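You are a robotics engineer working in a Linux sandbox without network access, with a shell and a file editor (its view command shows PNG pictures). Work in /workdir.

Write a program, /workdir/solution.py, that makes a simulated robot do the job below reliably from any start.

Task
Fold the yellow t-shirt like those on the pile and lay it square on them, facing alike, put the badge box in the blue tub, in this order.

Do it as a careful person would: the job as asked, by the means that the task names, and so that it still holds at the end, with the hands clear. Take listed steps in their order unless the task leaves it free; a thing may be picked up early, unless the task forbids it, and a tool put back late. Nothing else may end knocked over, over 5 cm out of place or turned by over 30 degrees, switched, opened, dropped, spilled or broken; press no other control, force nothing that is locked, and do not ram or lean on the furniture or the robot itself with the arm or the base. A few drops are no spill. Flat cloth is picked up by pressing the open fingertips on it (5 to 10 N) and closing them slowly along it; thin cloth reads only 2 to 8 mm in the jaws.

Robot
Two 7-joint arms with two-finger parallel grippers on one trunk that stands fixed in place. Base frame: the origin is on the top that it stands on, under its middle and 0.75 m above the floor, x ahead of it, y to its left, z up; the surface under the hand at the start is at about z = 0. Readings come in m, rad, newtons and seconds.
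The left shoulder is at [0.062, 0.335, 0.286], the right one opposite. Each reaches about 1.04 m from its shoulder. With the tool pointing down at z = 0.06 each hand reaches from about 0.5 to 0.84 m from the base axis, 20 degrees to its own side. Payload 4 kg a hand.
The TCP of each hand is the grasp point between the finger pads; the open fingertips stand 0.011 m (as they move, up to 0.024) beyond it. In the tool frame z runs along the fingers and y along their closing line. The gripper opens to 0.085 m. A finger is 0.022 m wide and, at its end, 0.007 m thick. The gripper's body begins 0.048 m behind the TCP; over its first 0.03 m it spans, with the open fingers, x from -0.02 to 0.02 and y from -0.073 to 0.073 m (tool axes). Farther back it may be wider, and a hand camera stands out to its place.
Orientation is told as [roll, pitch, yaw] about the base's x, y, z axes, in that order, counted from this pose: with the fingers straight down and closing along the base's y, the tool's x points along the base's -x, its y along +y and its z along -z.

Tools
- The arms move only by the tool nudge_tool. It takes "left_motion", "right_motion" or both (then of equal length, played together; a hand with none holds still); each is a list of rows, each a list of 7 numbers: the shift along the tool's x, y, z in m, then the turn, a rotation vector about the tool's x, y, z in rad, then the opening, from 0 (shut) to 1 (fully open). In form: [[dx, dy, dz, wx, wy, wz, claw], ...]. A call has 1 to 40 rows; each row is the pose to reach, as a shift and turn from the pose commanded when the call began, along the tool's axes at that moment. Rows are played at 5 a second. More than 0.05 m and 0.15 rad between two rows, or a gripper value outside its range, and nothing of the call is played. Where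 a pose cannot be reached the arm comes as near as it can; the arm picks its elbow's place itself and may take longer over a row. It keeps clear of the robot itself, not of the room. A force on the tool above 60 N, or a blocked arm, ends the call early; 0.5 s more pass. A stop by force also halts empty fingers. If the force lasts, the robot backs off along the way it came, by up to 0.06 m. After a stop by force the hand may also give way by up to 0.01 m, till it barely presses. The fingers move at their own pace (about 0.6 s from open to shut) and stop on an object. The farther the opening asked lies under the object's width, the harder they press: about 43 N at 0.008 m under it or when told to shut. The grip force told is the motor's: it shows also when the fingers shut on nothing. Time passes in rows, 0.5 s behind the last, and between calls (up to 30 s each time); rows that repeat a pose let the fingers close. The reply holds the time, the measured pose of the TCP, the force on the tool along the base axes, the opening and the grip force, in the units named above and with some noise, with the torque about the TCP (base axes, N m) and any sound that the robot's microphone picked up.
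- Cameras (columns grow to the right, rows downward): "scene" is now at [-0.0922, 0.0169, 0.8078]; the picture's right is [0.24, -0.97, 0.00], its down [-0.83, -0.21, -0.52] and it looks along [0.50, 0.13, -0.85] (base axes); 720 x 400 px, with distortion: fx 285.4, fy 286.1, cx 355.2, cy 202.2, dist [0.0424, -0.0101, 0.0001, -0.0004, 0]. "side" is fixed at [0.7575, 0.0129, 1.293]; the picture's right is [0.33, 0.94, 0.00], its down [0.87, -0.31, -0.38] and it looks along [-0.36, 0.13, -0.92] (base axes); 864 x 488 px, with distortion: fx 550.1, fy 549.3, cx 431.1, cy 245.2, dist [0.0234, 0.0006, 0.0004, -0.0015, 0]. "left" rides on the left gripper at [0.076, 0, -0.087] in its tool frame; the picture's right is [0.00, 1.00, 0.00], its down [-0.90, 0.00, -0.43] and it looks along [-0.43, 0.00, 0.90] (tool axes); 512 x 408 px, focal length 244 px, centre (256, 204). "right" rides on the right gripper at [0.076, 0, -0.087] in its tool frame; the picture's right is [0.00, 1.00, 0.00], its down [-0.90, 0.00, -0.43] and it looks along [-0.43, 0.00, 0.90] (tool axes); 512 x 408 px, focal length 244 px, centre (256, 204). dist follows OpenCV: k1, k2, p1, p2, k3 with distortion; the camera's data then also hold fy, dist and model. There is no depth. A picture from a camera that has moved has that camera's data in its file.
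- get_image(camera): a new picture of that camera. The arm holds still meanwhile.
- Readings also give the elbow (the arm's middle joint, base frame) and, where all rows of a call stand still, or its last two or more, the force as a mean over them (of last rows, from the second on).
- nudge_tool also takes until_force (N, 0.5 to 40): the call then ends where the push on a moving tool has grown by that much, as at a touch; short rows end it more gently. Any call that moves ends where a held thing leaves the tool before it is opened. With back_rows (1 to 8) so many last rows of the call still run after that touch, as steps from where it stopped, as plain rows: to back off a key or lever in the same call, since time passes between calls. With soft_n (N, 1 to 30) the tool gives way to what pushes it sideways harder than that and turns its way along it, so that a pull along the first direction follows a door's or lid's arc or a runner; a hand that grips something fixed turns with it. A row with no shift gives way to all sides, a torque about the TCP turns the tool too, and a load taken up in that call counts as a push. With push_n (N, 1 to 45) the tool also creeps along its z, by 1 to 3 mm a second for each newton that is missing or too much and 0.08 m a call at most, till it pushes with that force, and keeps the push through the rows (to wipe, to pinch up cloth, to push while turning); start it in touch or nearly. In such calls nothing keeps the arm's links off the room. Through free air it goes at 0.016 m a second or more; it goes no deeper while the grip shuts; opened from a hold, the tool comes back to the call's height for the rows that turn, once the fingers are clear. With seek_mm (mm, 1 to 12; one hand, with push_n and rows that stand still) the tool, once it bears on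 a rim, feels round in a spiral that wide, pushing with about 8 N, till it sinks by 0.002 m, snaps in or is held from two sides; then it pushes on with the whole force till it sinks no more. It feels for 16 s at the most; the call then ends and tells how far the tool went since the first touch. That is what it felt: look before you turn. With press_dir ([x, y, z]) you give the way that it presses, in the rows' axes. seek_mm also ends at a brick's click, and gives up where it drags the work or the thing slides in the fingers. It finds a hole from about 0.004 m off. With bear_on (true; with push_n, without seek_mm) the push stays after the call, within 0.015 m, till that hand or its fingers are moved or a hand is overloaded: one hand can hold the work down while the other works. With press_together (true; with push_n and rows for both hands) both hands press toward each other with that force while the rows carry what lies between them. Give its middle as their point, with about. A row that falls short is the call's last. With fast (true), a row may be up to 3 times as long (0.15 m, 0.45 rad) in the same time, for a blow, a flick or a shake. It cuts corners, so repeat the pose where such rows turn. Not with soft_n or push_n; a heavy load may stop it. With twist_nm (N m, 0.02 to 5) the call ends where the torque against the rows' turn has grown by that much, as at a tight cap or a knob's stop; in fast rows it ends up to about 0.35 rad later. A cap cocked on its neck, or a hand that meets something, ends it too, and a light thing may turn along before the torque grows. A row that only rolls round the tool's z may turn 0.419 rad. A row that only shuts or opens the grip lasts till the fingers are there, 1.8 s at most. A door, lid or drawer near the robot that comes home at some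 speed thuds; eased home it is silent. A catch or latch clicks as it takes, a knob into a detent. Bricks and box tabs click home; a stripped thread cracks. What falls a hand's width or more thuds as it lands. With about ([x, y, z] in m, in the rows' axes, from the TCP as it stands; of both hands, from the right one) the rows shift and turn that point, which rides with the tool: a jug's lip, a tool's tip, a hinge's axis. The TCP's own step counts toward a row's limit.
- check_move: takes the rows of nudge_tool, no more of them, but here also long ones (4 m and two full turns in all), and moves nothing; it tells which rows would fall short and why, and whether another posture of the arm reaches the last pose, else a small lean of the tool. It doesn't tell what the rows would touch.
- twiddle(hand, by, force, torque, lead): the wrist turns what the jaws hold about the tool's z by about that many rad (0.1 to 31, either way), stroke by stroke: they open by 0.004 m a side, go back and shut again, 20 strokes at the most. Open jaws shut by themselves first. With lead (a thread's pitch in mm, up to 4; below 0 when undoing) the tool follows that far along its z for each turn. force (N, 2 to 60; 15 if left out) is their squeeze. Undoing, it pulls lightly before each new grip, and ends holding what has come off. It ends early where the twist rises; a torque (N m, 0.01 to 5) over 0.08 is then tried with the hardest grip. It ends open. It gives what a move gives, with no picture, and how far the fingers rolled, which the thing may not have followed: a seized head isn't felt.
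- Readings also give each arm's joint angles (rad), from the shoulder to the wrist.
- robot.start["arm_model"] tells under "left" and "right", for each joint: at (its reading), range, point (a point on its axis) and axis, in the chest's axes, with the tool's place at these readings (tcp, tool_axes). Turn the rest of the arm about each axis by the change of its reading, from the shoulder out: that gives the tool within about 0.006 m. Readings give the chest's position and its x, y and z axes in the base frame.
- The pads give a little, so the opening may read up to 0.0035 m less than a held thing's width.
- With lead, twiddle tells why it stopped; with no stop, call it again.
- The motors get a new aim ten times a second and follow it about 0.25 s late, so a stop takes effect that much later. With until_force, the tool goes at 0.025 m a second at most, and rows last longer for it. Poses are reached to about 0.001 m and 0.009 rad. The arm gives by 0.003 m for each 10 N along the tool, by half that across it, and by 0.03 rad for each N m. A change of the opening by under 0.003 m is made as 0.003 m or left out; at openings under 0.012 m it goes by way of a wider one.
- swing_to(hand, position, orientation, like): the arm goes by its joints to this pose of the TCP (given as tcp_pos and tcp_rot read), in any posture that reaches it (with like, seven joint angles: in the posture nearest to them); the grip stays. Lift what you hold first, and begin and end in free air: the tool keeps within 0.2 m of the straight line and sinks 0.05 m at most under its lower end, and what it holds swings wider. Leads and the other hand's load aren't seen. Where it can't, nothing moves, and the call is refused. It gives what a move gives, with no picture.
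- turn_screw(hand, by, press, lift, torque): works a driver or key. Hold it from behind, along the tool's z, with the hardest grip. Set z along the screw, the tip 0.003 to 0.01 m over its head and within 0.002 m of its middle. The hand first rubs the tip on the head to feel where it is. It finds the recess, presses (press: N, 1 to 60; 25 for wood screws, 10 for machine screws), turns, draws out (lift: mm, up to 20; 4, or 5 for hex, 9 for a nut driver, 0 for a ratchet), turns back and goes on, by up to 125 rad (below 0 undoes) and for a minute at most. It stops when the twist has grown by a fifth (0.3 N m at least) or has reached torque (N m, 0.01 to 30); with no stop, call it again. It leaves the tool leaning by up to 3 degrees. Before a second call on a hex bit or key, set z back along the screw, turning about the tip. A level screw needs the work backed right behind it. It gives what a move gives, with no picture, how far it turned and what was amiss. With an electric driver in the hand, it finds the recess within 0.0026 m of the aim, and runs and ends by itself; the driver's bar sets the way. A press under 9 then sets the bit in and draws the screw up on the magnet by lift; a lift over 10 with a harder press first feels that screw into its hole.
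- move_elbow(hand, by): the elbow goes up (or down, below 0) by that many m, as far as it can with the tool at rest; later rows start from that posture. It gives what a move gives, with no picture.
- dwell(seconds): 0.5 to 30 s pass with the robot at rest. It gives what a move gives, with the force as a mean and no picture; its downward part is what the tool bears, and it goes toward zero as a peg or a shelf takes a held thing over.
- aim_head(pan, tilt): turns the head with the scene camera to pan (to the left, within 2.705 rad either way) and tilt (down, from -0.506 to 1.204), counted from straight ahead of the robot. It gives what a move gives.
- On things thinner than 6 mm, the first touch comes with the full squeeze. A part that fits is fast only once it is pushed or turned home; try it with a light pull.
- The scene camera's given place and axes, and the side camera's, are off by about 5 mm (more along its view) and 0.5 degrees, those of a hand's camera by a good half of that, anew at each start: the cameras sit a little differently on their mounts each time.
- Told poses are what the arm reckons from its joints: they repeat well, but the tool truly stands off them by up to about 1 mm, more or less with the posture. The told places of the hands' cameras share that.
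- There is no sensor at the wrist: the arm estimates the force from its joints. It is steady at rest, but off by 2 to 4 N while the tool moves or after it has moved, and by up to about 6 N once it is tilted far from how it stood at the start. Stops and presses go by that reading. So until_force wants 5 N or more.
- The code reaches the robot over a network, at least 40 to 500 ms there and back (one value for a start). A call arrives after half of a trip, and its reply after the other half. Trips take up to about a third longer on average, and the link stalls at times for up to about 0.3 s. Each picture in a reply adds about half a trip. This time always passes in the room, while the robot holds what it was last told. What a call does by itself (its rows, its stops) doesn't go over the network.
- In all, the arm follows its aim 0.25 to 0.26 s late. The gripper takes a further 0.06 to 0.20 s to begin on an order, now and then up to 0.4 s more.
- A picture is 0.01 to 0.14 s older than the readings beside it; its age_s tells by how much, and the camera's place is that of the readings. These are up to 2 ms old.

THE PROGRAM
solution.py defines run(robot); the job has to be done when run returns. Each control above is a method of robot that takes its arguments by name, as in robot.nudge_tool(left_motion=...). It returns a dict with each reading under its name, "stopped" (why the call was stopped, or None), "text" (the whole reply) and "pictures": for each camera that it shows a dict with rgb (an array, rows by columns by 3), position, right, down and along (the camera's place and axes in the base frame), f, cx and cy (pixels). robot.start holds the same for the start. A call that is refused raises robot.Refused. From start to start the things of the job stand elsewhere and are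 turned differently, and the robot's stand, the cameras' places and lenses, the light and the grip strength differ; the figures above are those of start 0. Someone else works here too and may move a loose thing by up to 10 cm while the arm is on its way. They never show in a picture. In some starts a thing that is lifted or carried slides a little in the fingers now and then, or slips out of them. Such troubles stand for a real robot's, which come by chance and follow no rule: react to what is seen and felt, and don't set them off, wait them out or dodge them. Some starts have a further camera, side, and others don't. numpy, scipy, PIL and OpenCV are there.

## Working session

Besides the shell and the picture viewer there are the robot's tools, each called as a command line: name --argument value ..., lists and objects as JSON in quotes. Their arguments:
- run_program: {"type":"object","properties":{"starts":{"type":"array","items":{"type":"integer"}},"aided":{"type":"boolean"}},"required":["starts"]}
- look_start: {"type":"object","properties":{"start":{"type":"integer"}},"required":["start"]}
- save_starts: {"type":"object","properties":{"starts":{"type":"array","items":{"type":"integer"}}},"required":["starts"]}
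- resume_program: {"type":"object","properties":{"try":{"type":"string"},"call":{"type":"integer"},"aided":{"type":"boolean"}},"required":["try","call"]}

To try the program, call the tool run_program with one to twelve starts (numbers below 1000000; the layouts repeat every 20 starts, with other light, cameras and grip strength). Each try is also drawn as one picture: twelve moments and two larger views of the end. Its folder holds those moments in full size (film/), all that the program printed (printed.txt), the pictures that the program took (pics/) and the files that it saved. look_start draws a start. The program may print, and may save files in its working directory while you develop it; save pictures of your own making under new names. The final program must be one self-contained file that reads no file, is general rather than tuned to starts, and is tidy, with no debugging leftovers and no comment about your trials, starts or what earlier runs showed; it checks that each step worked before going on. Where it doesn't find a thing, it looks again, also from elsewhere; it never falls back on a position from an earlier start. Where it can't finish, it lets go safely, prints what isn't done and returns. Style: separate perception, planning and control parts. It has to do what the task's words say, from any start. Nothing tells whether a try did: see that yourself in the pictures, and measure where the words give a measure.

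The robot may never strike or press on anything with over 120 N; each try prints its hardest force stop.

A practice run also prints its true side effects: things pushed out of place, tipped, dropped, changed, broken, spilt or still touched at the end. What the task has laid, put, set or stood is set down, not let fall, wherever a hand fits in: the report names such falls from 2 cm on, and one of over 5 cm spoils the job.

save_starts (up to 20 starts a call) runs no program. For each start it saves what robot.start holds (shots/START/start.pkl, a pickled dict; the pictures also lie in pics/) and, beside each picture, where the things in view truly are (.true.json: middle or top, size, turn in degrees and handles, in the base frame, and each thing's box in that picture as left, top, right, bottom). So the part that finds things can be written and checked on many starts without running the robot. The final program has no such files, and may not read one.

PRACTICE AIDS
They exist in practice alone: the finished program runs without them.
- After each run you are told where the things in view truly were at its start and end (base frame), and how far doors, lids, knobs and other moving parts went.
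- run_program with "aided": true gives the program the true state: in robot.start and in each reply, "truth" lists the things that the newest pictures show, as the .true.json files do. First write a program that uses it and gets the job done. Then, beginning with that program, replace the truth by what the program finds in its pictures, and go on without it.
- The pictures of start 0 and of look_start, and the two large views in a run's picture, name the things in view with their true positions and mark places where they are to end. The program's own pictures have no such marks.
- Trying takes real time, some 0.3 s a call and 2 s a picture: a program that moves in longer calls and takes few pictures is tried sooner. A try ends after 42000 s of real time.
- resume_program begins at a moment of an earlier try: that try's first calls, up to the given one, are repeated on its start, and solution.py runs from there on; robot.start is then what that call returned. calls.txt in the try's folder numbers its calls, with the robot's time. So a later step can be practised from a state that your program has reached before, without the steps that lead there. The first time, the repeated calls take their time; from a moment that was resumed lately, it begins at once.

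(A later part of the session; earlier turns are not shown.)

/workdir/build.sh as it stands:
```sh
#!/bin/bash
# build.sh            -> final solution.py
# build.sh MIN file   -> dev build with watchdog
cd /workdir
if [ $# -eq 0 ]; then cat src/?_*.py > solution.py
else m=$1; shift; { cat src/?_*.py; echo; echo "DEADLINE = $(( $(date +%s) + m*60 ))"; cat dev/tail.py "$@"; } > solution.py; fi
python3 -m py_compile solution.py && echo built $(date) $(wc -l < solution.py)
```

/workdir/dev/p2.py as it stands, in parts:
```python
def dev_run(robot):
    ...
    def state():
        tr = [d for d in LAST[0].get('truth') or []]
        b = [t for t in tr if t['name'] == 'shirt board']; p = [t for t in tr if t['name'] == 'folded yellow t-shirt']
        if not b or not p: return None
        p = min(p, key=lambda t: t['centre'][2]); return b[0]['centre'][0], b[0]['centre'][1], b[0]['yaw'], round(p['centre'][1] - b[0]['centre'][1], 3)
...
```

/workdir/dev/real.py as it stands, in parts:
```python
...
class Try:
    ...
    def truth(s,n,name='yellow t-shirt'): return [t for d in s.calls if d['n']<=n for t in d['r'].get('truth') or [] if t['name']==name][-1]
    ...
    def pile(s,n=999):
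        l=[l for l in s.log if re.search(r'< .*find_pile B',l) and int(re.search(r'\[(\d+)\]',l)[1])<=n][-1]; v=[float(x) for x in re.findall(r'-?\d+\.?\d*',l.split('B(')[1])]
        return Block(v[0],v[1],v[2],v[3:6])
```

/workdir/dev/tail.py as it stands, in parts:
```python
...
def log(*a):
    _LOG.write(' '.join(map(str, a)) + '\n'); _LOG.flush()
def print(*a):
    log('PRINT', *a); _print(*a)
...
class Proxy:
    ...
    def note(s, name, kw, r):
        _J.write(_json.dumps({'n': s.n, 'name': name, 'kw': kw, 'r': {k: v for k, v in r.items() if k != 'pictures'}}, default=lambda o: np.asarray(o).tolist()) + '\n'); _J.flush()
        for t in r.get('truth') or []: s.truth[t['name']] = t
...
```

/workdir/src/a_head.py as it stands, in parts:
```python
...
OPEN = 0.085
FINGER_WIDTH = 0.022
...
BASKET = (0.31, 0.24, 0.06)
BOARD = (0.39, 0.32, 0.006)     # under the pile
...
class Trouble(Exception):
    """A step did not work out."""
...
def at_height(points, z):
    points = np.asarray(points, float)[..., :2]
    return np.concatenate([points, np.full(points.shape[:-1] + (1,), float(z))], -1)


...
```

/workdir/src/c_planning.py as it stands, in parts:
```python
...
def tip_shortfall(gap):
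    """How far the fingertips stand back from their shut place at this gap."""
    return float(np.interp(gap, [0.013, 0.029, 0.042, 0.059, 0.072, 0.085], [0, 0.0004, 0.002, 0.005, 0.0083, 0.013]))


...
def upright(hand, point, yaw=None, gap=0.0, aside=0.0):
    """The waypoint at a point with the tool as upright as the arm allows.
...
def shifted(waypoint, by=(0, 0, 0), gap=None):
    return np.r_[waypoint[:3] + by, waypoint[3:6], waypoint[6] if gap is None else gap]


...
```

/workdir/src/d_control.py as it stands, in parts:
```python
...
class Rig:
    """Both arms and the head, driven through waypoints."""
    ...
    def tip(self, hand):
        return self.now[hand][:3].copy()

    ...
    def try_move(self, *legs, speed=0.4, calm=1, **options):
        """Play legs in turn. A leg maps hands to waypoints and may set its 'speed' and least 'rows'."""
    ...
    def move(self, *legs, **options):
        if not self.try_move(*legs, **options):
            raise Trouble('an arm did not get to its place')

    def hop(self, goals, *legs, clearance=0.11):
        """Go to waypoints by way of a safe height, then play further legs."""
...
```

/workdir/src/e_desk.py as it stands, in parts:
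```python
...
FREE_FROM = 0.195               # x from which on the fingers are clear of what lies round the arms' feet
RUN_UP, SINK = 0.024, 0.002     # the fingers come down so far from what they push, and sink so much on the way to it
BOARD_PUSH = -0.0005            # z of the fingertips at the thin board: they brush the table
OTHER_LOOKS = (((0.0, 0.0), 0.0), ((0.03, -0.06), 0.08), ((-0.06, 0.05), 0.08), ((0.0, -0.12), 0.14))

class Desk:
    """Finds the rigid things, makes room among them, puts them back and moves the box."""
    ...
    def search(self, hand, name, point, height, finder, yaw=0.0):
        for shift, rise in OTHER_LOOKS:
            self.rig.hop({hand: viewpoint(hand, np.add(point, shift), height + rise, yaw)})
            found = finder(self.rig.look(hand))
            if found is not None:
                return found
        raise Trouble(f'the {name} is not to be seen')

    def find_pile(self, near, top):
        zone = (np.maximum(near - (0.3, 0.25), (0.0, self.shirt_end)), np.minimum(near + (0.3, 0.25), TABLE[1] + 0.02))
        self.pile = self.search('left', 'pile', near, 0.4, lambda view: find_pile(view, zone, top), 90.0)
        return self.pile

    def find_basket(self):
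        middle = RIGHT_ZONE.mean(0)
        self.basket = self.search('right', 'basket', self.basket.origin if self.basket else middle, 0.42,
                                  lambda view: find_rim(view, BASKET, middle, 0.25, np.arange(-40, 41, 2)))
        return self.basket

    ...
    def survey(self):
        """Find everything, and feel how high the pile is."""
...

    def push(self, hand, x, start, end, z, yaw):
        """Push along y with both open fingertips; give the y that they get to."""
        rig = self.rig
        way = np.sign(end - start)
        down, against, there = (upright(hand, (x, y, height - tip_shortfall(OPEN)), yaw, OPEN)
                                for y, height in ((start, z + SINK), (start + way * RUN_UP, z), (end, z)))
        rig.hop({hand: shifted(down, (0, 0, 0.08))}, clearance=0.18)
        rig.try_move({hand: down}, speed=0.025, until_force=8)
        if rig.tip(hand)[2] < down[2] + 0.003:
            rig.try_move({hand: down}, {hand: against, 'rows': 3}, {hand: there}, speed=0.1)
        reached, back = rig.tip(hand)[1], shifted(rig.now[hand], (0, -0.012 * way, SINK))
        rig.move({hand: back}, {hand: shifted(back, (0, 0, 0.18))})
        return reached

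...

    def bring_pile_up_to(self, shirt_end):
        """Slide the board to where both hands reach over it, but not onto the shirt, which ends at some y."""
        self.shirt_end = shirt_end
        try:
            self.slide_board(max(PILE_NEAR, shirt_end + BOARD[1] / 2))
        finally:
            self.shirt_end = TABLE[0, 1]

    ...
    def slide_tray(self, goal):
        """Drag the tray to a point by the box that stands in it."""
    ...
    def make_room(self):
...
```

```bash
cd /workdir; for l in 100 104 108; do echo == $l; grep -B6 -A2 "passed its limit" keep/022_start$l/log.txt | grep -v "^SLID" | head -12 | cut -c1-150; done; echo normal; grep -B4 "^SLID" keep/022_start104/log.txt | grep -v "^--" | head -42 | cut -c1-140; cd dev; python3 - <<'E'
from real import *
for l in (100,104,108):
    t=Try('022',l)
    for d in t.calls:
        if 'passed its limit' in (d['r'].get('stopped') or ''): print(l,d['n'],d['r']['stopped'],'|',d['r']['text'][-300:].replace('\n',' | '))
# bias of the measured pile x with the fresh shirt on it
for l in (29,32,34,35,41,42,44,47):
    t=Try('018',l); out=[]
    for s in t.log:
        m=re.search(r'< \[(\d+)\].*find_pile B',s)
        if m:
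            n=int(m[1]); out.append((round(t.pile(n).origin[0]-t.truth(n,'shirt board')['centre'][0],3),round(t.pile(n).origin[1]-t.truth(n,'shirt board')['centre'][1],3)))
    print(l,[tuple(map(float,o)) for o in out])
E
```

```text
== 100
        l [0.379 0.445 0.424] F[ 0.3 -1.8  0.4] w=0.0853 g=0.1 q[-0.1  0.1  0.3  1.4 -0.   1.7 -1.2]
   [94] get_image  {'camera': 'left'} t=213.3 dt=0.0 real=1 22:02 
   [95] nudge_tool 14 {'fast': True} t=217.7 dt=4.4 real=5 22:02 
        l [0.377 0.218 0.093] F[-0.1  1.1  0.1] w=0.0853 g=0.1 q[ 0.2  0.4 -0.1  2.2  0.1  0.6  1.2]
   [96] nudge_tool 16 {'until_force': 8} t=221.7 dt=4.0 real=4 22:02 
        l [0.377 0.219 0.013] F[ 0.3 -0.5  2.1] w=0.0853 g=0.0 q[ 0.3  0.6 -0.1  2.2  0.1  0.3  1.1]
   [97] nudge_tool 20  t=224.9 dt=3.2 real=7 22:02 STOP stopped in row 12 (left hand): the force on the tool passed its limit at 60 N (the readings ar
        l [0.38  0.362 0.011] F[ 0.1 -0.9  0.7] w=0.0853 g=0.2 q[-0.2  0.6 -0.1  2.3  0.3  0.2  1.4]
        TEXT stops so far: 1, the hardest at 60 N
== 104
        l [0.381 0.448 0.424] F[-1.3 -1.5 -0.9] w=0.0852 g=0.0 q[-0.2  0.1  0.2  1.4 -0.   1.7 -1.2]
   [46] get_image  {'camera': 'left'} t=84.4 dt=0.0 real=1 21:59 
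   [47] nudge_tool 14 {'fast': True} t=88.1 dt=3.7 real=3 21:59 
        l [0.384 0.222 0.094] F[-0.8  1.   0.3] w=0.0852 g=0.0 q[ 0.1  0.4 -0.3  2.2  0.2  0.6  1. ]
   [48] nudge_tool 17 {'until_force': 8} t=92.2 dt=4.1 real=4 21:59 
        l [0.38  0.222 0.013] F[ 0.5 -0.1  0.7] w=0.0852 g=0.0 q[ 0.2  0.6 -0.2  2.2  0.3  0.3  0.9]
   [49] nudge_tool 20  t=95.6 dt=3.4 real=7 21:59 STOP stopped in row 15 (left hand): the force on the tool passed its limit at 60 N (the readings are
        l [0.381 0.41  0.013] F[-0.4  0.3 -1.2] w=0.0852 g=0.1 q[-0.4  0.7 -0.2  2.2  0.5  0.3  1.3]
        TEXT stops so far: 1, the hardest at 60 N
== 108
        l [0.401 0.426 0.425] F[0.3 1.  0.1] w=0.0851 g=0.1 q[ 0.1  0.1  0.4  1.4 -0.   1.7 -1.3]
   [110] get_image  {'camera': 'left'} t=221.9 dt=0.0 real=1 22:03 
   [111] nudge_tool 14 {'fast': True} t=225.7 dt=3.8 real=4 22:03 
        l [0.399 0.199 0.093] F[-2.4  1.7  0.7] w=0.0851 g=0.1 q[ 0.1  0.5 -0.3  2.1  0.2  0.6  1. ]
   [112] nudge_tool 16 {'until_force': 8} t=229.6 dt=3.9 real=5 22:03 
        l [0.4   0.199 0.014] F[-0.7  1.7 -0.1] w=0.0851 g=0.0 q[ 0.2  0.7 -0.2  2.1  0.3  0.4  0.9]
   [113] nudge_tool 21  t=234.4 dt=4.8 real=11 22:03 STOP stopped in row 21 (left hand): the force on the tool passed its limit at 60 N (the readings 
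        l [0.398 0.514 0.011] F[-0.9  2.   0. ] w=0.0851 g=0.0 q[-0.8  0.7 -0.4  2.   0.5  0.5  1.6]
        TEXT stops so far: 1, the hardest at 60 N
normal
   [23] nudge_tool 6 {'fast': True} t=37.9 dt=2.7 real=2 21:57 
        l [0.377 0.919 0.093] F[ 0.7  0.7 -0.4] w=0.0852 g=0.1 q[-1.   1.1  0.2  0.8 -0.1  1.3 -0.4]
   [24] nudge_tool 16 {'until_force': 8} t=41.9 dt=4.0 real=4 21:58 
        l [0.378 0.92  0.013] F[ 0.9 -0.3 -0.7] w=0.0852 g=0.1 q[-1.   1.2  0.2  0.9 -0.2  1.1 -0.4]
SLID -0.002 z 0.0109 F [1.1, 7.9, 3.3] None
   [31] nudge_tool 14 {'fast': True} t=54.3 dt=3.8 real=3 21:58 
        l [0.376 0.218 0.093] F[ 0.6 -0.2 -0.1] w=0.0852 g=0.1 q[ 0.1  0.4 -0.3  2.2  0.2  0.6  1. ]
   [32] nudge_tool 16 {'until_force': 8} t=58.1 dt=3.8 real=4 21:58 
        l [0.376 0.218 0.013] F[ 0.9 -0.2 -0.5] w=0.0852 g=0.0 q[ 0.2  0.6 -0.2  2.2  0.4  0.3  0.9]
SLID -0.002 z 0.0108 F [-0.4, -8.8, 9.8] None
   [39] nudge_tool 6 {'fast': True} t=71.1 dt=2.7 real=2 21:58 
        l [0.379 0.922 0.091] F[ 0.6 -1.1 -1.5] w=0.0852 g=0.0 q[-1.   1.1  0.2  0.8 -0.2  1.3 -0.4]
   [40] nudge_tool 16 {'until_force': 8} t=74.9 dt=3.8 real=3 21:58 
        l [0.38  0.921 0.011] F[ 0.6 -0.4 -1.4] w=0.0852 g=0.0 q[-1.   1.2  0.2  0.8 -0.2  1.1 -0.4]
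SLID 0.0015 z 0.0146 F [2.0, 5.8, -0.1] None
   [47] nudge_tool 14 {'fast': True} t=88.1 dt=3.7 real=3 21:59 
        l [0.384 0.222 0.094] F[-0.8  1.   0.3] w=0.0852 g=0.0 q[ 0.1  0.4 -0.3  2.2  0.2  0.6  1. ]
   [48] nudge_tool 17 {'until_force': 8} t=92.2 dt=4.1 real=4 21:59 
        l [0.38  0.222 0.013] F[ 0.5 -0.1  0.7] w=0.0852 g=0.0 q[ 0.2  0.6 -0.2  2.2  0.3  0.3  0.9]
SLID 0.0015 z 0.0125 F [-0.4, 0.3, -1.2] stopped in row 15 (left hand): the force on the tool passed its limit at 60 N (the readings are fro
        TEXT stops so far: 1, the hardest at 60 N
   [62] nudge_tool 16 {'until_force': 8} t=123.6 dt=3.9 real=4 21:59 
        l [0.381 0.921 0.011] F[0.6 1.4 1.4] w=0.0852 g=0.4 q[-1.   1.2  0.2  0.8 -0.2  1.1 -0.4]
        TEXT stops so far: 1, the hardest at 60 N
SLID -0.0005 z 0.0124 F [0.1, 6.3, -0.7] None
        TEXT stops so far: 1, the hardest at 60 N
   [70] nudge_tool 16 {'until_force': 8} t=139.9 dt=3.9 real=4 22:00 
        l [0.382 0.222 0.014] F[ 0.6 -0.4  0.5] w=0.0852 g=0.0 q[ 0.2  0.6 -0.2  2.2  0.3  0.3  0.9]
        TEXT stops so far: 1, the hardest at 60 N
SLID -0.0005 z 0.0108 F [-0.2, -7.0, 2.3] None
        TEXT stops so far: 1, the hardest at 60 N
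   [78] nudge_tool 16 {'until_force': 8} t=155.9 dt=3.8 real=4 22:00 
        l [0.383 0.922 0.011] F[-0.2  1.2  1.1] w=0.0852 g=0.2 q[-1.   1.2  0.3  0.8 -0.3  1.2 -0.4]
        TEXT stops so far: 1, the hardest at 60 N
SLID -0.002 z 0.0111 F [-1.2, 7.0, 1.7] None
        TEXT stops so far: 1, the hardest at 60 N
   [86] nudge_tool 16 {'until_force': 8} t=172.3 dt=3.8 real=3 22:01 
        l [0.39  0.223 0.012] F[ 1.2 -0.6  0.9] w=0.0852 g=0.0 q[ 0.2  0.6 -0.1  2.2  0.2  0.3  1. ]
        TEXT stops so far: 1, the hardest at 60 N
SLID -0.002 z 0.011 F [1.0, -7.6, 5.4] None
        TEXT stops so far: 1, the hardest at 60 N
   [94] nudge_tool 16 {'until_force': 8} t=188.5 dt=3.8 real=4 22:01 
100 97 stopped in row 12 (left hand): the force on the tool passed its limit at 60 N (the readings are from after the stop); the commanded pose is now the measured one | ] | chest axes: [[1.0, 0.0001, 0.0], [-0.0001, 1.0, 0.0], [0.0, 0.0, 1.0]] | head pan, tilt: [0.12, 0.843] | stops so far: 1, the hardest at 60 N | stopped in row 12 (left hand): the force on the tool passed its limit at 60 N (the readings are from after the stop); the commanded pose is now the measured one
104 49 stopped in row 15 (left hand): the force on the tool passed its limit at 60 N (the readings are from after the stop); the commanded pose is now the measured one | 0.2857] | chest axes: [[1.0, 0.0, 0.0], [0.0, 1.0, 0.0], [0.0, 0.0, 1.0]] | head pan, tilt: [0.119, 0.846] | stops so far: 1, the hardest at 60 N | stopped in row 15 (left hand): the force on the tool passed its limit at 60 N (the readings are from after the stop); the commanded pose is now the measured one
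108 113 stopped in row 21 (left hand): the force on the tool passed its limit at 60 N (the readings are from after the stop); the commanded pose is now the measured one |  0.2856] | chest axes: [[1.0, 0.0, 0.0], [0.0, 1.0, 0.0], [0.0, 0.0, 1.0]] | head pan, tilt: [0.12, 0.845] | stops so far: 1, the hardest at 60 N | stopped in row 21 (left hand): the force on the tool passed its limit at 60 N (the readings are from after the stop); the commanded pose is now the measured one
29 [(0.002, -0.002), (0.002, 0.0), (0.001, -0.001), (0.001, 0.007), (0.004, 0.006), (0.006, 0.007)]
32 [(0.003, 0.003), (0.003, 0.003), (0.003, 0.002), (0.003, 0.014), (0.009, 0.021), (0.008, 0.018)]
34 [(-0.001, 0.004), (0.0, 0.005), (-0.001, 0.005), (0.0, 0.013), (-0.002, 0.019), (-0.004, 0.018)]
35 [(-0.001, 0.0), (-0.001, 0.0), (-0.001, 0.0), (-0.002, 0.001), (-0.004, -0.002), (-0.002, -0.004)]
41 [(0.002, 0.005), (0.001, 0.006), (0.0, 0.007), (-0.001, 0.015), (0.007, 0.02), (0.005, 0.019)]
42 [(0.005, 0.0), (0.005, 0.002), (0.005, 0.0), (0.004, 0.01), (0.011, 0.005), (0.011, 0.005)]
44 [(0.004, 0.0), (0.004, 0.0), (0.003, 0.001), (0.003, 0.01), (0.011, 0.007), (0.01, 0.006)]
47 [(0.003, -0.003), (0.001, -0.004), (0.002, -0.004), (0.003, 0.008), (0.0, 0.002), (0.0, 0.004)]
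```

```bash
cd /workdir; python3 - <<'E'
s=open('src/e_desk.py').read()
a=s.index('    def push(self'); b=s.index('    def bring_pile_up_to')
s=s[:a]+'''    def push(self, hand, start, end, z, yaw, **options):
        """Push with both open fingertips from a point to another, mainly along y; give the point that they get to."""
        def waypoint(point, height):
            return upright(hand, at_height(point, height - tip_shortfall(OPEN)), yaw, OPEN)

        rig, way = self.rig, np.array([0, np.sign(end[1] - start[1])])
        for run_up in RUN_UPS:
            down = waypoint(start - run_up * way, z + SINK)
            rig.hop({hand: shifted(down, (0, 0, 0.08))}, clearance=0.18)
            rig.try_move({hand: down}, speed=0.025, until_force=8)
            if rig.tip(hand)[2] < down[2] + 0.003:
                rig.try_move({hand: down}, {hand: waypoint(start, z)}, {hand: waypoint(end, z)}, speed=0.1, **options)
                reached, back = rig.tip(hand)[:2], shifted(rig.now[hand], (*(-0.012 * way), SINK))
                rig.move({hand: back}, {hand: shifted(back, (0, 0, 0.18))})
                return reached
        raise Trouble('the fingers do not get down beside what is to be pushed')

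    def slide_basket(self, y):
        """Push the basket's left wall from outside or inside till its middle is at y."""
        for _ in range(5):
            basket = self.find_basket()
            goal = np.array([self.homes.setdefault('basket', basket.origin)[0], y])
            if abs(basket.origin[1] - y) < 0.022:
                return
            wall = (0, BASKET[1] / 2 + np.sign(basket.origin[1] - y) * (FINGER_WIDTH / 2 + 0.002))
            basket.origin = self.push('right', basket.origin + wall, goal + wall, 0.014, 90.0) - wall
        raise Trouble('the basket does not slide')

    def slide_board(self, y):
        """Push the board under the pile till its middle is at y."""
        goal = np.array([self.homes['pile'][0], y])
        for _ in range(6):
            pile = self.find_pile(self.pile.origin, self.pile.top)
            if abs(pile.origin[1] - y) < 0.035:
                return
            side = np.sign(pile.origin[1] - y)
            edge = (0, side * (BOARD[1] + FINGER_WIDTH) / 2)
            pile.origin = self.push('left', pile.origin + edge, goal + edge, BRUSHING, 90.0 * side,
                                    until_force=SLIDING_FORCE) - edge
        raise Trouble('the board does not slide')

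'''+s[b:]
a=s.index('RUN_UP, SINK'); b=s.index('OTHER_LOOKS = (')
s=s[:a]+'''RUN_UPS = (0.035, 0.06, 0.09)   # how far from what they are to push the fingers try to come down
SINK = 0.003                    # how much lower they go on their way to it
BRUSHING = -0.0015              # z of fingertips that brush the table, so as not to slip over the thin board
SLIDING_FORCE = 25.0            # N; if the board takes more, something has caught
'''+s[b:]
open('src/e_desk.py','w').write(s)
E
cat > dev/p2.py <<'E'
def dev_run(robot):
    rig = Rig(robot); desk = Desk(rig); desk.survey(); desk.slide_basket = lambda y: None; desk.make_room()
    def state():
        tr = [d for d in LAST[0].get('truth') or []]
        b = [t for t in tr if t['name'] == 'shirt board']; p = [t for t in tr if t['name'] == 'folded yellow t-shirt']
        if not b or not p: return None
        p = min(p, key=lambda t: t['centre'][2]); return b[0]['centre'][0], b[0]['centre'][1], b[0]['yaw'], round(p['centre'][1] - b[0]['centre'][1], 3)
    LAST = [None]; note = robot.note
    def noted(name, kw, r):
        note(name, kw, r)
        if name == 'get_image': LAST[0] = r
        if name == 'nudge_tool' and kw.get('until_force') == 25:
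            log('SLID', r['left_tcp_pos'], 'F', r['left_force'], (r['stopped'] or '')[:60])
    robot.note = noted
    for k in range(6):
        for y in (0.40, desk.homes['pile'][1]):
            desk.slide_board(y); log('RESULT', 'out' if y < .5 else 'home', state())
    if 'tray' in desk.homes: desk.slide_tray(desk.homes['tray'])
E
./build.sh 50 dev/p2.py
cat > dev/an31.py <<'E'
import glob,re,sys,numpy as np
for d in sorted(glob.glob(f'/workdir/keep/{sys.argv[1]}_*')):
    L=open(d+'/log.txt').read().split('\n'); S=[l for l in L if l.startswith('SLID')]; R=[eval(l.split(' ',2)[2]) for l in L if l.startswith('RESULT')]; R=np.array([r for r in R if r])
    z=[eval(l[5:l.index(']')+1])[2] for l in S]
    print(d[-8:],'pushes',len(S),'z',min(z),max(z),'x',R[:,0].min(),R[:,0].max(),'yaw',R[:,2].min(),R[:,2].max(),'pile',R[:,3].min(),R[:,3].max(),'home y',R[1::2,1].min(),R[1::2,1].max(),[l for l in L if re.search('Trouble|Traceback|PRINT|STOPPED',l)])
    for l in S:
        if 'stopped' in l: print('    ',l)
E
```

```text
built Sat Jan 2 22:06:47 UTC 2027 1738
```

run_program --starts '[108,35,4,30,100,101,104,105,107,109]' --aided true

```text
start 108: the program ran to its end; ended at 410 s after 134 calls; force stops 0; side effects: none; picture: runs/023_start108/film.png
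truly, at the start (base frame, m): yellow t-shirt middle [0.391, -0.126, 0.05], its own corners (two of the hem, then the upper outer ends) [[0.354, -0.225, 0.006], [0.37, -0.194, 0.006], [0.435, -0.221, 0.035], [0.422, -0.221, 0.008]], the middle of its top edge [0.411, -0.066, 0.083], 12% lying open; badge box middle [0.653, 0.507, 0.019], turned -117.0 degrees; fair tub top [0.662, 0.683, 0.004], turned 94.0 degrees; shirt basket middle [0.397, -0.123, 0.03], turned 93.0 degrees; yellow plug middle [0.147, 0.425, 0.012], turned -91.0 degrees
truly, at the end (base frame, m): yellow t-shirt middle [0.391, -0.126, 0.05], its own corners (two of the hem, then the upper outer ends) [[0.354, -0.225, 0.006], [0.37, -0.194, 0.006], [0.435, -0.221, 0.035], [0.422, -0.221, 0.008]], the middle of its top edge [0.411, -0.066, 0.083], 12% lying open; badge box middle [0.653, 0.507, 0.019], turned -117.0 degrees; fair tub top [0.662, 0.683, 0.004], turned 94.0 degrees; folded yellow t-shirt middle [0.374, 0.716, 0.035], turned 94.0 degrees; folded yellow t-shirt middle [0.371, 0.719, 0.015], turned 91.0 degrees; shirt board middle [0.377, 0.725, 0.003], turned 90.0 degrees; shirt basket middle [0.397, -0.123, 0.03], turned 93.0 degrees

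start 35: the program ran to its end; ended at 86 s after 34 calls; force stops 0; side effects: none; picture: runs/023_start35/film.png
truly, at the start (base frame, m): yellow t-shirt middle [0.389, -0.115, 0.05], its own corners (two of the hem, then the upper outer ends) [[0.346, -0.211, 0.006], [0.364, -0.181, 0.006], [0.428, -0.212, 0.035], [0.414, -0.21, 0.008]], the middle of its top edge [0.412, -0.056, 0.083], 12% lying open; badge box middle [0.657, 0.534, 0.019], turned -2.0 degrees; fair tub top [0.656, 0.684, 0.004], turned 83.0 degrees; shirt basket middle [0.395, -0.111, 0.03], turned 89.0 degrees; helper tray middle [0.657, 0.534, 0.005], turned -6.0 degrees
truly, at the end (base frame, m): yellow t-shirt middle [0.389, -0.115, 0.05], its own corners (two of the hem, then the upper outer ends) [[0.346, -0.211, 0.006], [0.364, -0.181, 0.006], [0.428, -0.212, 0.035], [0.414, -0.21, 0.008]], the middle of its top edge [0.412, -0.056, 0.083], 12% lying open; badge box middle [0.657, 0.534, 0.019], turned -2.0 degrees; fair tub top [0.656, 0.684, 0.004], turned 83.0 degrees; folded yellow t-shirt middle [0.377, 0.722, 0.035], turned 91.0 degrees; folded yellow t-shirt middle [0.372, 0.722, 0.015], turned 89.0 degrees; shirt board middle [0.379, 0.726, 0.003], turned 90.0 degrees; yellow lead middle [0.147, 0.635, 0.007]; yellow plug middle [0.147, 0.425, 0.012], turned -91.0 degrees; blue plug middle [0.113, 0.455, 0.011], turned -178.0 degrees; helper tray middle [0.657, 0.534, 0.005], turned -6.0 degrees; blue lead middle [0.113, 0.665, 0.007]; blue tub middle [0.656, 0.684, 0.018], turned 83.0 degrees; grey lead middle [0.079, 0.645, 0.007]; grey plug middle [0.079, 0.435, 0.011], turned -178.0 degrees; lead tray middle [0.062, 0.655, 0.005], turned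 90.0 degrees; green plug middle [0.045, 0.47, 0.011], turned -21.0 degrees

start 4: the program ran to its end; ended at 407 s after 140 calls; force stops 0; side effects: none; picture: runs/023_start4/film.png
truly, at the start (base frame, m): yellow t-shirt middle [0.409, -0.108, 0.05], its own corners (two of the hem, then the upper outer ends) [[0.365, -0.204, 0.006], [0.383, -0.174, 0.006], [0.446, -0.206, 0.035], [0.432, -0.205, 0.008]], the middle of its top edge [0.433, -0.05, 0.083], 13% lying open; badge box middle [0.661, 0.517, 0.019], turned 67.0 degrees; fair tub top [0.647, 0.7, 0.004], turned 90.0 degrees; shirt basket middle [0.415, -0.105, 0.03], turned 88.0 degrees; helper tray middle [0.661, 0.517, 0.005], turned 63.0 degrees; folded yellow t-shirt middle [0.377, 0.726, 0.035], turned 92.0 degrees; folded yellow t-shirt middle [0.371, 0.721, 0.015], turned 89.0 degrees; shirt board middle [0.378, 0.724, 0.003], turned 91.0 degrees; blue tub middle [0.647, 0.7, 0.018], turned 90.0 degrees; yellow plug middle [0.147, 0.425, 0.012], turned -91.0 degrees
truly, at the end (base frame, m): yellow t-shirt middle [0.409, -0.108, 0.05], its own corners (two of the hem, then the upper outer ends) [[0.365, -0.204, 0.006], [0.383, -0.174, 0.006], [0.446, -0.206, 0.035], [0.432, -0.205, 0.008]], the middle of its top edge [0.433, -0.05, 0.083], 13% lying open; badge box middle [0.661, 0.517, 0.019], turned 67.0 degrees; fair tub top [0.647, 0.7, 0.004], turned 90.0 degrees; folded yellow t-shirt middle [0.38, 0.714, 0.035], turned 95.0 degrees; folded yellow t-shirt middle [0.376, 0.716, 0.015], turned 90.0 degrees; shirt board middle [0.38, 0.724, 0.003], turned 89.0 degrees; shirt basket middle [0.415, -0.105, 0.03], turned 88.0 degrees

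start 30: the program ran to its end; ended at 510 s after 164 calls; force stops 0; side effects: none; picture: runs/023_start30/film.png
truly, at the start (base frame, m): yellow t-shirt middle [0.395, -0.095, 0.05], its own corners (two of the hem, then the upper outer ends) [[0.361, -0.195, 0.006], [0.376, -0.163, 0.006], [0.442, -0.189, 0.035], [0.428, -0.188, 0.008]], the middle of its top edge [0.413, -0.034, 0.083], 12% lying open; badge box middle [0.631, 0.458, 0.019], turned 125.0 degrees; fair tub top [0.665, 0.683, 0.004], turned 90.0 degrees; helper tray middle [0.631, 0.458, 0.005], turned 121.0 degrees; shirt basket middle [0.401, -0.091, 0.03], turned 94.0 degrees; folded yellow t-shirt middle [0.376, 0.732, 0.035], turned 91.0 degrees; folded yellow t-shirt middle [0.37, 0.728, 0.015], turned 89.0 degrees; shirt board middle [0.377, 0.73, 0.003], turned 90.0 degrees; yellow plug middle [0.147, 0.425, 0.012], turned -91.0 degrees; blue tub middle [0.665, 0.683, 0.018], turned 90.0 degrees; blue plug middle [0.113, 0.455, 0.011], turned -178.0 degrees
truly, at the end (base frame, m): yellow t-shirt middle [0.395, -0.095, 0.05], its own corners (two of the hem, then the upper outer ends) [[0.361, -0.195, 0.006], [0.376, -0.163, 0.006], [0.442, -0.189, 0.035], [0.428, -0.188, 0.008]], the middle of its top edge [0.413, -0.034, 0.083], 12% lying open; badge box middle [0.629, 0.459, 0.019], turned 123.0 degrees; fair tub top [0.665, 0.683, 0.004], turned 90.0 degrees; helper tray middle [0.632, 0.469, 0.005], turned 123.0 degrees; blue tub middle [0.665, 0.683, 0.018], turned 90.0 degrees; folded yellow t-shirt middle [0.379, 0.717, 0.035], turned 94.0 degrees; folded yellow t-shirt middle [0.375, 0.721, 0.015], turned 90.0 degrees; shirt board middle [0.376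, 0.728, 0.003], turned 90.0 degrees; shirt basket middle [0.401, -0.091, 0.03], turned 94.0 degrees

start 100: the program ran to its end; ended at 425 s after 128 calls; force stops 0; side effects: none; picture: runs/023_start100/film.png
truly, at the start (base frame, m): yellow t-shirt middle [0.398, -0.129, 0.05], its own corners (two of the hem, then the upper outer ends) [[0.357, -0.226, 0.006], [0.374, -0.195, 0.006], [0.438, -0.226, 0.035], [0.425, -0.224, 0.008]], the middle of its top edge [0.42, -0.07, 0.083], 13% lying open; badge box middle [0.669, 0.55, 0.019], turned 81.0 degrees; fair tub top [0.657, 0.706, 0.004], turned 88.0 degrees; shirt basket middle [0.404, -0.125, 0.03], turned 90.0 degrees; folded yellow t-shirt middle [0.376, 0.734, 0.035], turned 93.0 degrees; folded yellow t-shirt middle [0.372, 0.728, 0.015], turned 90.0 degrees; helper tray middle [0.669, 0.55, 0.005], turned 77.0 degrees; shirt board middle [0.378, 0.732, 0.003], turned 91.0 degrees; blue tub middle [0.657, 0.706, 0.018], turned 88.0 degrees
truly, at the end (base frame, m): yellow t-shirt middle [0.398, -0.129, 0.05], its own corners (two of the hem, then the upper outer ends) [[0.357, -0.226, 0.006], [0.374, -0.195, 0.006], [0.438, -0.226, 0.035], [0.425, -0.224, 0.008]], the middle of its top edge [0.42, -0.07, 0.083], 13% lying open; badge box middle [0.669, 0.55, 0.019], turned 81.0 degrees; fair tub top [0.657, 0.706, 0.004], turned 88.0 degrees; folded yellow t-shirt middle [0.38, 0.729, 0.035], turned 93.0 degrees; folded yellow t-shirt middle [0.376, 0.732, 0.015], turned 90.0 degrees; shirt board middle [0.378, 0.727, 0.003], turned 90.0 degrees; shirt basket middle [0.404, -0.125, 0.03], turned 90.0 degrees

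start 101: the program ran to its end; ended at 437 s after 152 calls; force stops 0; side effects: none; picture: runs/023_start101/film.png
truly, at the start (base frame, m): yellow t-shirt middle [0.404, -0.097, 0.05], its own corners (two of the hem, then the upper outer ends) [[0.369, -0.196, 0.006], [0.384, -0.164, 0.006], [0.45, -0.191, 0.035], [0.436, -0.19, 0.008]], the middle of its top edge [0.423, -0.036, 0.083], 12% lying open; badge box middle [0.652, 0.503, 0.019], turned 80.0 degrees; fair tub top [0.647, 0.7, 0.004], turned 90.0 degrees; shirt basket middle [0.41, -0.093, 0.03], turned 94.0 degrees; folded yellow t-shirt middle [0.376, 0.732, 0.035], turned 91.0 degrees; folded yellow t-shirt middle [0.37, 0.728, 0.015], turned 89.0 degrees; shirt board middle [0.377, 0.73, 0.003], turned 90.0 degrees; helper tray middle [0.652, 0.503, 0.005], turned 76.0 degrees; blue tub middle [0.647, 0.7, 0.018], turned 90.0 degrees; yellow lead middle [0.147, 0.635, 0.007]; yellow plug middle [0.147, 0.425, 0.012], turned -91.0 degrees; blue plug middle [0.113, 0.455, 0.011], turned -178.0 degrees; blue lead middle [0.113, 0.665, 0.007]
truly, at the end (base frame, m): yellow t-shirt middle [0.404, -0.097, 0.05], its own corners (two of the hem, then the upper outer ends) [[0.369, -0.196, 0.006], [0.384, -0.164, 0.006], [0.45, -0.191, 0.035], [0.436, -0.19, 0.008]], the middle of its top edge [0.423, -0.036, 0.083], 12% lying open; badge box middle [0.652, 0.503, 0.019], turned 80.0 degrees; fair tub top [0.647, 0.7, 0.004], turned 90.0 degrees; folded yellow t-shirt middle [0.378, 0.723, 0.035], turned 94.0 degrees; folded yellow t-shirt middle [0.375, 0.726, 0.015], turned 91.0 degrees; shirt board middle [0.379, 0.729, 0.003], turned 90.0 degrees; shirt basket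 middle [0.41, -0.093, 0.03], turned 94.0 degrees

start 104: the program ran to its end; ended at 371 s after 122 calls; force stops 0; side effects: none; picture: runs/023_start104/film.png
truly, at the start (base frame, m): yellow t-shirt middle [0.409, -0.108, 0.05], its own corners (two of the hem, then the upper outer ends) [[0.365, -0.204, 0.006], [0.383, -0.174, 0.006], [0.446, -0.206, 0.035], [0.432, -0.205, 0.008]], the middle of its top edge [0.433, -0.05, 0.083], 13% lying open; badge box middle [0.661, 0.517, 0.019], turned 67.0 degrees; fair tub top [0.647, 0.7, 0.004], turned 90.0 degrees; shirt basket middle [0.415, -0.105, 0.03], turned 88.0 degrees; folded yellow t-shirt middle [0.377, 0.726, 0.035], turned 92.0 degrees; folded yellow t-shirt middle [0.371, 0.721, 0.015], turned 89.0 degrees; helper tray middle [0.661, 0.517, 0.005], turned 63.0 degrees; shirt board middle [0.378, 0.724, 0.003], turned 91.0 degrees; yellow plug middle [0.147, 0.425, 0.012], turned -91.0 degrees
truly, at the end (base frame, m): yellow t-shirt middle [0.409, -0.108, 0.05], its own corners (two of the hem, then the upper outer ends) [[0.365, -0.204, 0.006], [0.383, -0.174, 0.006], [0.446, -0.206, 0.035], [0.432, -0.205, 0.008]], the middle of its top edge [0.433, -0.05, 0.083], 13% lying open; badge box middle [0.661, 0.517, 0.019], turned 67.0 degrees; fair tub top [0.647, 0.7, 0.004], turned 90.0 degrees; folded yellow t-shirt middle [0.383, 0.723, 0.035], turned 92.0 degrees; folded yellow t-shirt middle [0.379, 0.726, 0.015], turned 90.0 degrees; shirt board middle [0.381, 0.722, 0.003], turned 90.0 degrees; shirt basket middle [0.415, -0.105, 0.03], turned 88.0 degrees

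start 105: the program ran to its end; ended at 411 s after 128 calls; force stops 0; side effects: none; picture: runs/023_start105/film.png
truly, at the start (base frame, m): yellow t-shirt middle [0.386, -0.144, 0.05], its own corners (two of the hem, then the upper outer ends) [[0.344, -0.241, 0.006], [0.362, -0.21, 0.006], [0.426, -0.241, 0.035], [0.412, -0.239, 0.008]], the middle of its top edge [0.408, -0.085, 0.083], 13% lying open; badge box middle [0.651, 0.481, 0.019], turned -113.0 degrees; fair tub top [0.659, 0.703, 0.004], turned 97.0 degrees; shirt basket middle [0.392, -0.14, 0.03], turned 90.0 degrees; yellow plug middle [0.147, 0.425, 0.012], turned -91.0 degrees
truly, at the end (base frame, m): yellow t-shirt middle [0.386, -0.144, 0.05], its own corners (two of the hem, then the upper outer ends) [[0.344, -0.241, 0.006], [0.362, -0.21, 0.006], [0.426, -0.241, 0.035], [0.412, -0.239, 0.008]], the middle of its top edge [0.408, -0.085, 0.083], 13% lying open; badge box middle [0.651, 0.481, 0.019], turned -113.0 degrees; fair tub top [0.659, 0.703, 0.004], turned 97.0 degrees; folded yellow t-shirt middle [0.381, 0.72, 0.035], turned 93.0 degrees; folded yellow t-shirt middle [0.376, 0.725, 0.015], turned 90.0 degrees; shirt board middle [0.375, 0.729, 0.003], turned 90.0 degrees; shirt basket middle [0.392, -0.14, 0.03], turned 90.0 degrees

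start 107: the program ran to its end; ended at 218 s after 78 calls; force stops 0; side effects: helper tray was pushed out of place; picture: runs/023_start107/film.png
truly, at the start (base frame, m): yellow t-shirt middle [0.404, -0.125, 0.05], its own corners (two of the hem, then the upper outer ends) [[0.358, -0.22, 0.006], [0.377, -0.19, 0.006], [0.439, -0.223, 0.035], [0.426, -0.221, 0.008]], the middle of its top edge [0.429, -0.067, 0.083], 12% lying open; badge box middle [0.653, 0.451, 0.019], turned 50.0 degrees; fair tub top [0.66, 0.702, 0.004], turned 94.0 degrees; shirt basket middle [0.41, -0.121, 0.03], turned 87.0 degrees; helper tray middle [0.653, 0.451, 0.005], turned 46.0 degrees; folded yellow t-shirt middle [0.376, 0.732, 0.035], turned 91.0 degrees; folded yellow t-shirt middle [0.37, 0.728, 0.015], turned 89.0 degrees
truly, at the end (base frame, m): yellow t-shirt middle [0.404, -0.125, 0.05], its own corners (two of the hem, then the upper outer ends) [[0.358, -0.22, 0.006], [0.377, -0.19, 0.006], [0.439, -0.223, 0.035], [0.426, -0.221, 0.008]], the middle of its top edge [0.429, -0.067, 0.083], 12% lying open; badge box middle [0.662, 0.546, 0.019], turned 50.0 degrees; fair tub top [0.66, 0.702, 0.004], turned 94.0 degrees; folded yellow t-shirt middle [0.382, 0.719, 0.035], turned 91.0 degrees; folded yellow t-shirt middle [0.377, 0.721, 0.015], turned 89.0 degrees; shirt board middle [0.383, 0.725, 0.003], turned 90.0 degrees; yellow lead middle [0.147, 0.635, 0.007]; yellow plug middle [0.147, 0.425, 0.012], turned -91.0 degrees; blue plug middle [0.113, 0.455, 0.011], turned -178.0 degrees; blue lead middle [0.113, 0.665, 0.007]; helper tray middle [0.666, 0.536, 0.005], turned 50.0 degrees; grey lead middle [0.079, 0.645, 0.007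]; grey plug middle [0.079, 0.435, 0.011], turned -178.0 degrees; blue tub middle [0.66, 0.702, 0.018], turned 94.0 degrees; lead tray middle [0.062, 0.655, 0.005], turned 90.0 degrees; green plug middle [0.045, 0.47, 0.011], turned -21.0 degrees

start 109: the program ran to its end; ended at 467 s after 146 calls; force stops 0; side effects: none; picture: runs/023_start109/film.png
truly, at the start (base frame, m): yellow t-shirt middle [0.404, -0.114, 0.05], its own corners (two of the hem, then the upper outer ends) [[0.368, -0.214, 0.006], [0.384, -0.182, 0.006], [0.449, -0.209, 0.035], [0.436, -0.208, 0.008]], the middle of its top edge [0.423, -0.054, 0.083], 12% lying open; badge box middle [0.657, 0.537, 0.019], turned -82.0 degrees; fair tub top [0.649, 0.695, 0.004], turned 94.0 degrees; shirt basket middle [0.41, -0.111, 0.03], turned 93.0 degrees; folded yellow t-shirt middle [0.376, 0.732, 0.035], turned 91.0 degrees; folded yellow t-shirt middle [0.37, 0.728, 0.015], turned 89.0 degrees; helper tray middle [0.657, 0.537, 0.005], turned -86.0 degrees; shirt board middle [0.377, 0.73, 0.003], turned 90.0 degrees
truly, at the end (base frame, m): yellow t-shirt middle [0.404, -0.114, 0.05], its own corners (two of the hem, then the upper outer ends) [[0.368, -0.214, 0.006], [0.384, -0.182, 0.006], [0.449, -0.209, 0.035], [0.436, -0.208, 0.008]], the middle of its top edge [0.423, -0.054, 0.083], 12% lying open; badge box middle [0.657, 0.537, 0.019], turned -82.0 degrees; fair tub top [0.649, 0.695, 0.004], turned 94.0 degrees; folded yellow t-shirt middle [0.378, 0.719, 0.035], turned 93.0 degrees; folded yellow t-shirt middle [0.375, 0.722, 0.015], turned 90.0 degrees; shirt board middle [0.377, 0.725, 0.003], turned 90.0 degrees; shirt basket middle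 [0.41, -0.111, 0.03], turned 93.0 degrees
```

```bash
cd /workdir; cp keep/019_start108/solution.py solution.py; cp -r runs/023_* keep/; python3 dev/an31.py 023
```

```text
start100 pushes 14 z 0.0106 0.0116 x 0.377 0.381 yaw 90.0 90.0 pile 0.001 0.017 home y 0.726 0.728 []
     SLID [0.3824, 0.4417, 0.0112] F [0.1, 1.3, 4.1] stopped in row 14 (left hand): the force on the tool changed
     SLID [0.3844, 0.6454, 0.0116] F [-0.1, -1.1, 2.8] stopped in row 17 (left hand): the force on the tool changed
start101 pushes 18 z 0.0104 0.0117 x 0.378 0.382 yaw 89.0 90.0 pile -0.006 0.014 home y 0.704 0.73 []
     SLID [0.3774, 0.4612, 0.0108] F [-2.0, 0.1, 1.9] stopped in row 15 (left hand): the force on the tool changed
     SLID [0.3772, 0.5942, 0.0117] F [-3.0, -1.7, 0.5] stopped in row 20 (left hand): the force on the tool changed
     SLID [0.3781, 0.5298, 0.0104] F [-1.8, 1.5, 5.9] stopped in row 17 (left hand): the force on the tool changed
     SLID [0.3805, 0.857, 0.0111] F [-1.3, -0.7, 1.6] stopped in row 5 (left hand): the force on the tool changed 
     SLID [0.3778, 0.6586, 0.0112] F [-1.2, 0.2, 1.3] stopped in row 14 (left hand): the force on the tool changed
     SLID [0.3766, 0.6507, 0.0111] F [-1.0, -0.8, -0.1] stopped in row 17 (left hand): the force on the tool changed
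     SLID [0.3774, 0.4437, 0.0109] F [-1.2, -0.3, 2.5] stopped in row 14 (left hand): the force on the tool changed
     SLID [0.3778, 0.4405, 0.0107] F [-1.5, 1.1, 3.5] stopped in row 14 (left hand): the force on the tool changed
start104 pushes 13 z 0.0107 0.0115 x 0.376 0.383 yaw 90.0 91.0 pile 0.0 0.016 home y 0.721 0.723 []
     SLID [0.3756, 0.3424, 0.0108] F [0.7, -0.8, 2.8] stopped in row 9 (left hand): the force on the tool changed 
start105 pushes 14 z 0.0105 0.0117 x 0.375 0.381 yaw 90.0 91.0 pile -0.005 0.017 home y 0.728 0.73 []
     SLID [0.3781, 0.4556, 0.0107] F [0.6, -1.9, 2.2] stopped in row 15 (left hand): the force on the tool changed
     SLID [0.3793, 0.4467, 0.0107] F [-1.0, 0.1, 3.9] stopped in row 14 (left hand): the force on the tool changed
start107 pushes 6 z 0.0095 0.0122 x 0.378 0.382 yaw 89.0 90.0 pile -0.006 0.013 home y 0.724 0.724 ['Traceback (most recent call last):', "    raise Trouble('an arm did not get to its place')", '<run_path>.Trouble: an arm did not get to its place']
start108 pushes 15 z 0.0104 0.0147 x 0.376 0.381 yaw 90.0 91.0 pile -0.008 0.014 home y 0.724 0.725 []
     SLID [0.3802, 0.7542, 0.0147] F [-0.6, 1.4, -1.0] stopped in row 11 (left hand): the force on the tool changed
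     SLID [0.3811, 0.2671, 0.0104] F [-0.5, 2.2, 0.6] stopped in row 5 (left hand): the force on the tool changed 
     SLID [0.3801, 0.5225, 0.0104] F [0.2, 0.7, 3.4] stopped in row 18 (left hand): the force on the tool changed
start109 pushes 17 z 0.0108 0.0129 x 0.375 0.38 yaw 90.0 91.0 pile -0.006 0.014 home y 0.704 0.726 []
     SLID [0.3764, 0.4378, 0.0109] F [1.5, 1.0, 3.3] stopped in row 14 (left hand): the force on the tool changed
     SLID [0.3763, 0.3987, 0.0108] F [0.3, 0.8, 3.1] stopped in row 12 (left hand): the force on the tool changed
     SLID [0.3797, 0.3268, 0.0109] F [1.2, 1.6, 2.0] stopped in row 8 (left hand): the force on the tool changed 
     SLID [0.3772, 0.4752, 0.0109] F [-0.3, -0.1, 3.0] stopped in row 16 (left hand): the force on the tool changed
     SLID [0.3783, 0.5296, 0.0111] F [-1.4, 0.6, 3.7] stopped in row 7 (left hand): the force on the tool changed 
     SLID [0.3777, 0.7294, 0.0108] F [0.4, -0.1, 3.1] stopped in row 11 (left hand): the force on the tool changed
_start30 pushes 16 z 0.0105 0.0141 x 0.374 0.378 yaw 90.0 90.0 pile -0.007 0.014 home y 0.727 0.728 []
     SLID [0.3761, 0.7706, 0.0141] F [0.3, -0.4, -0.2] stopped in row 11 (left hand): the force on the tool changed
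     SLID [0.3775, 0.3356, 0.011] F [-0.3, -0.9, 3.4] stopped in row 9 (left hand): the force on the tool changed 
     SLID [0.3786, 0.454, 0.0108] F [-0.1, 0.2, 2.8] stopped in row 15 (left hand): the force on the tool changed
     SLID [0.3781, 0.742, 0.0121] F [0.0, 0.4, -0.5] stopped in row 12 (left hand): the force on the tool changedTraceback (most recent call last):
  File "/workdir/dev/an31.py", line 5, in <module>
    print(d[-8:],'pushes',len(S),'z',min(z),max(z),'x',R[:,0].min(),R[:,0].max(),'yaw',R[:,2].min(),R[:,2].max(),'pile',R[:,3].min(),R[:,3].max(),'home y',R[1::2,1].min(),R[1::2,1].max(),[l for l in L if re.search('Trouble|Traceback|PRINT|STOPPED',l)])
                                                                                                                                                           ~~~~~~~~~~~~~^^
    return umr_minimum(a, axis, None, out, keepdims, initial, where)
ValueError: zero-size array to reduction operation minimum which has no identity
```

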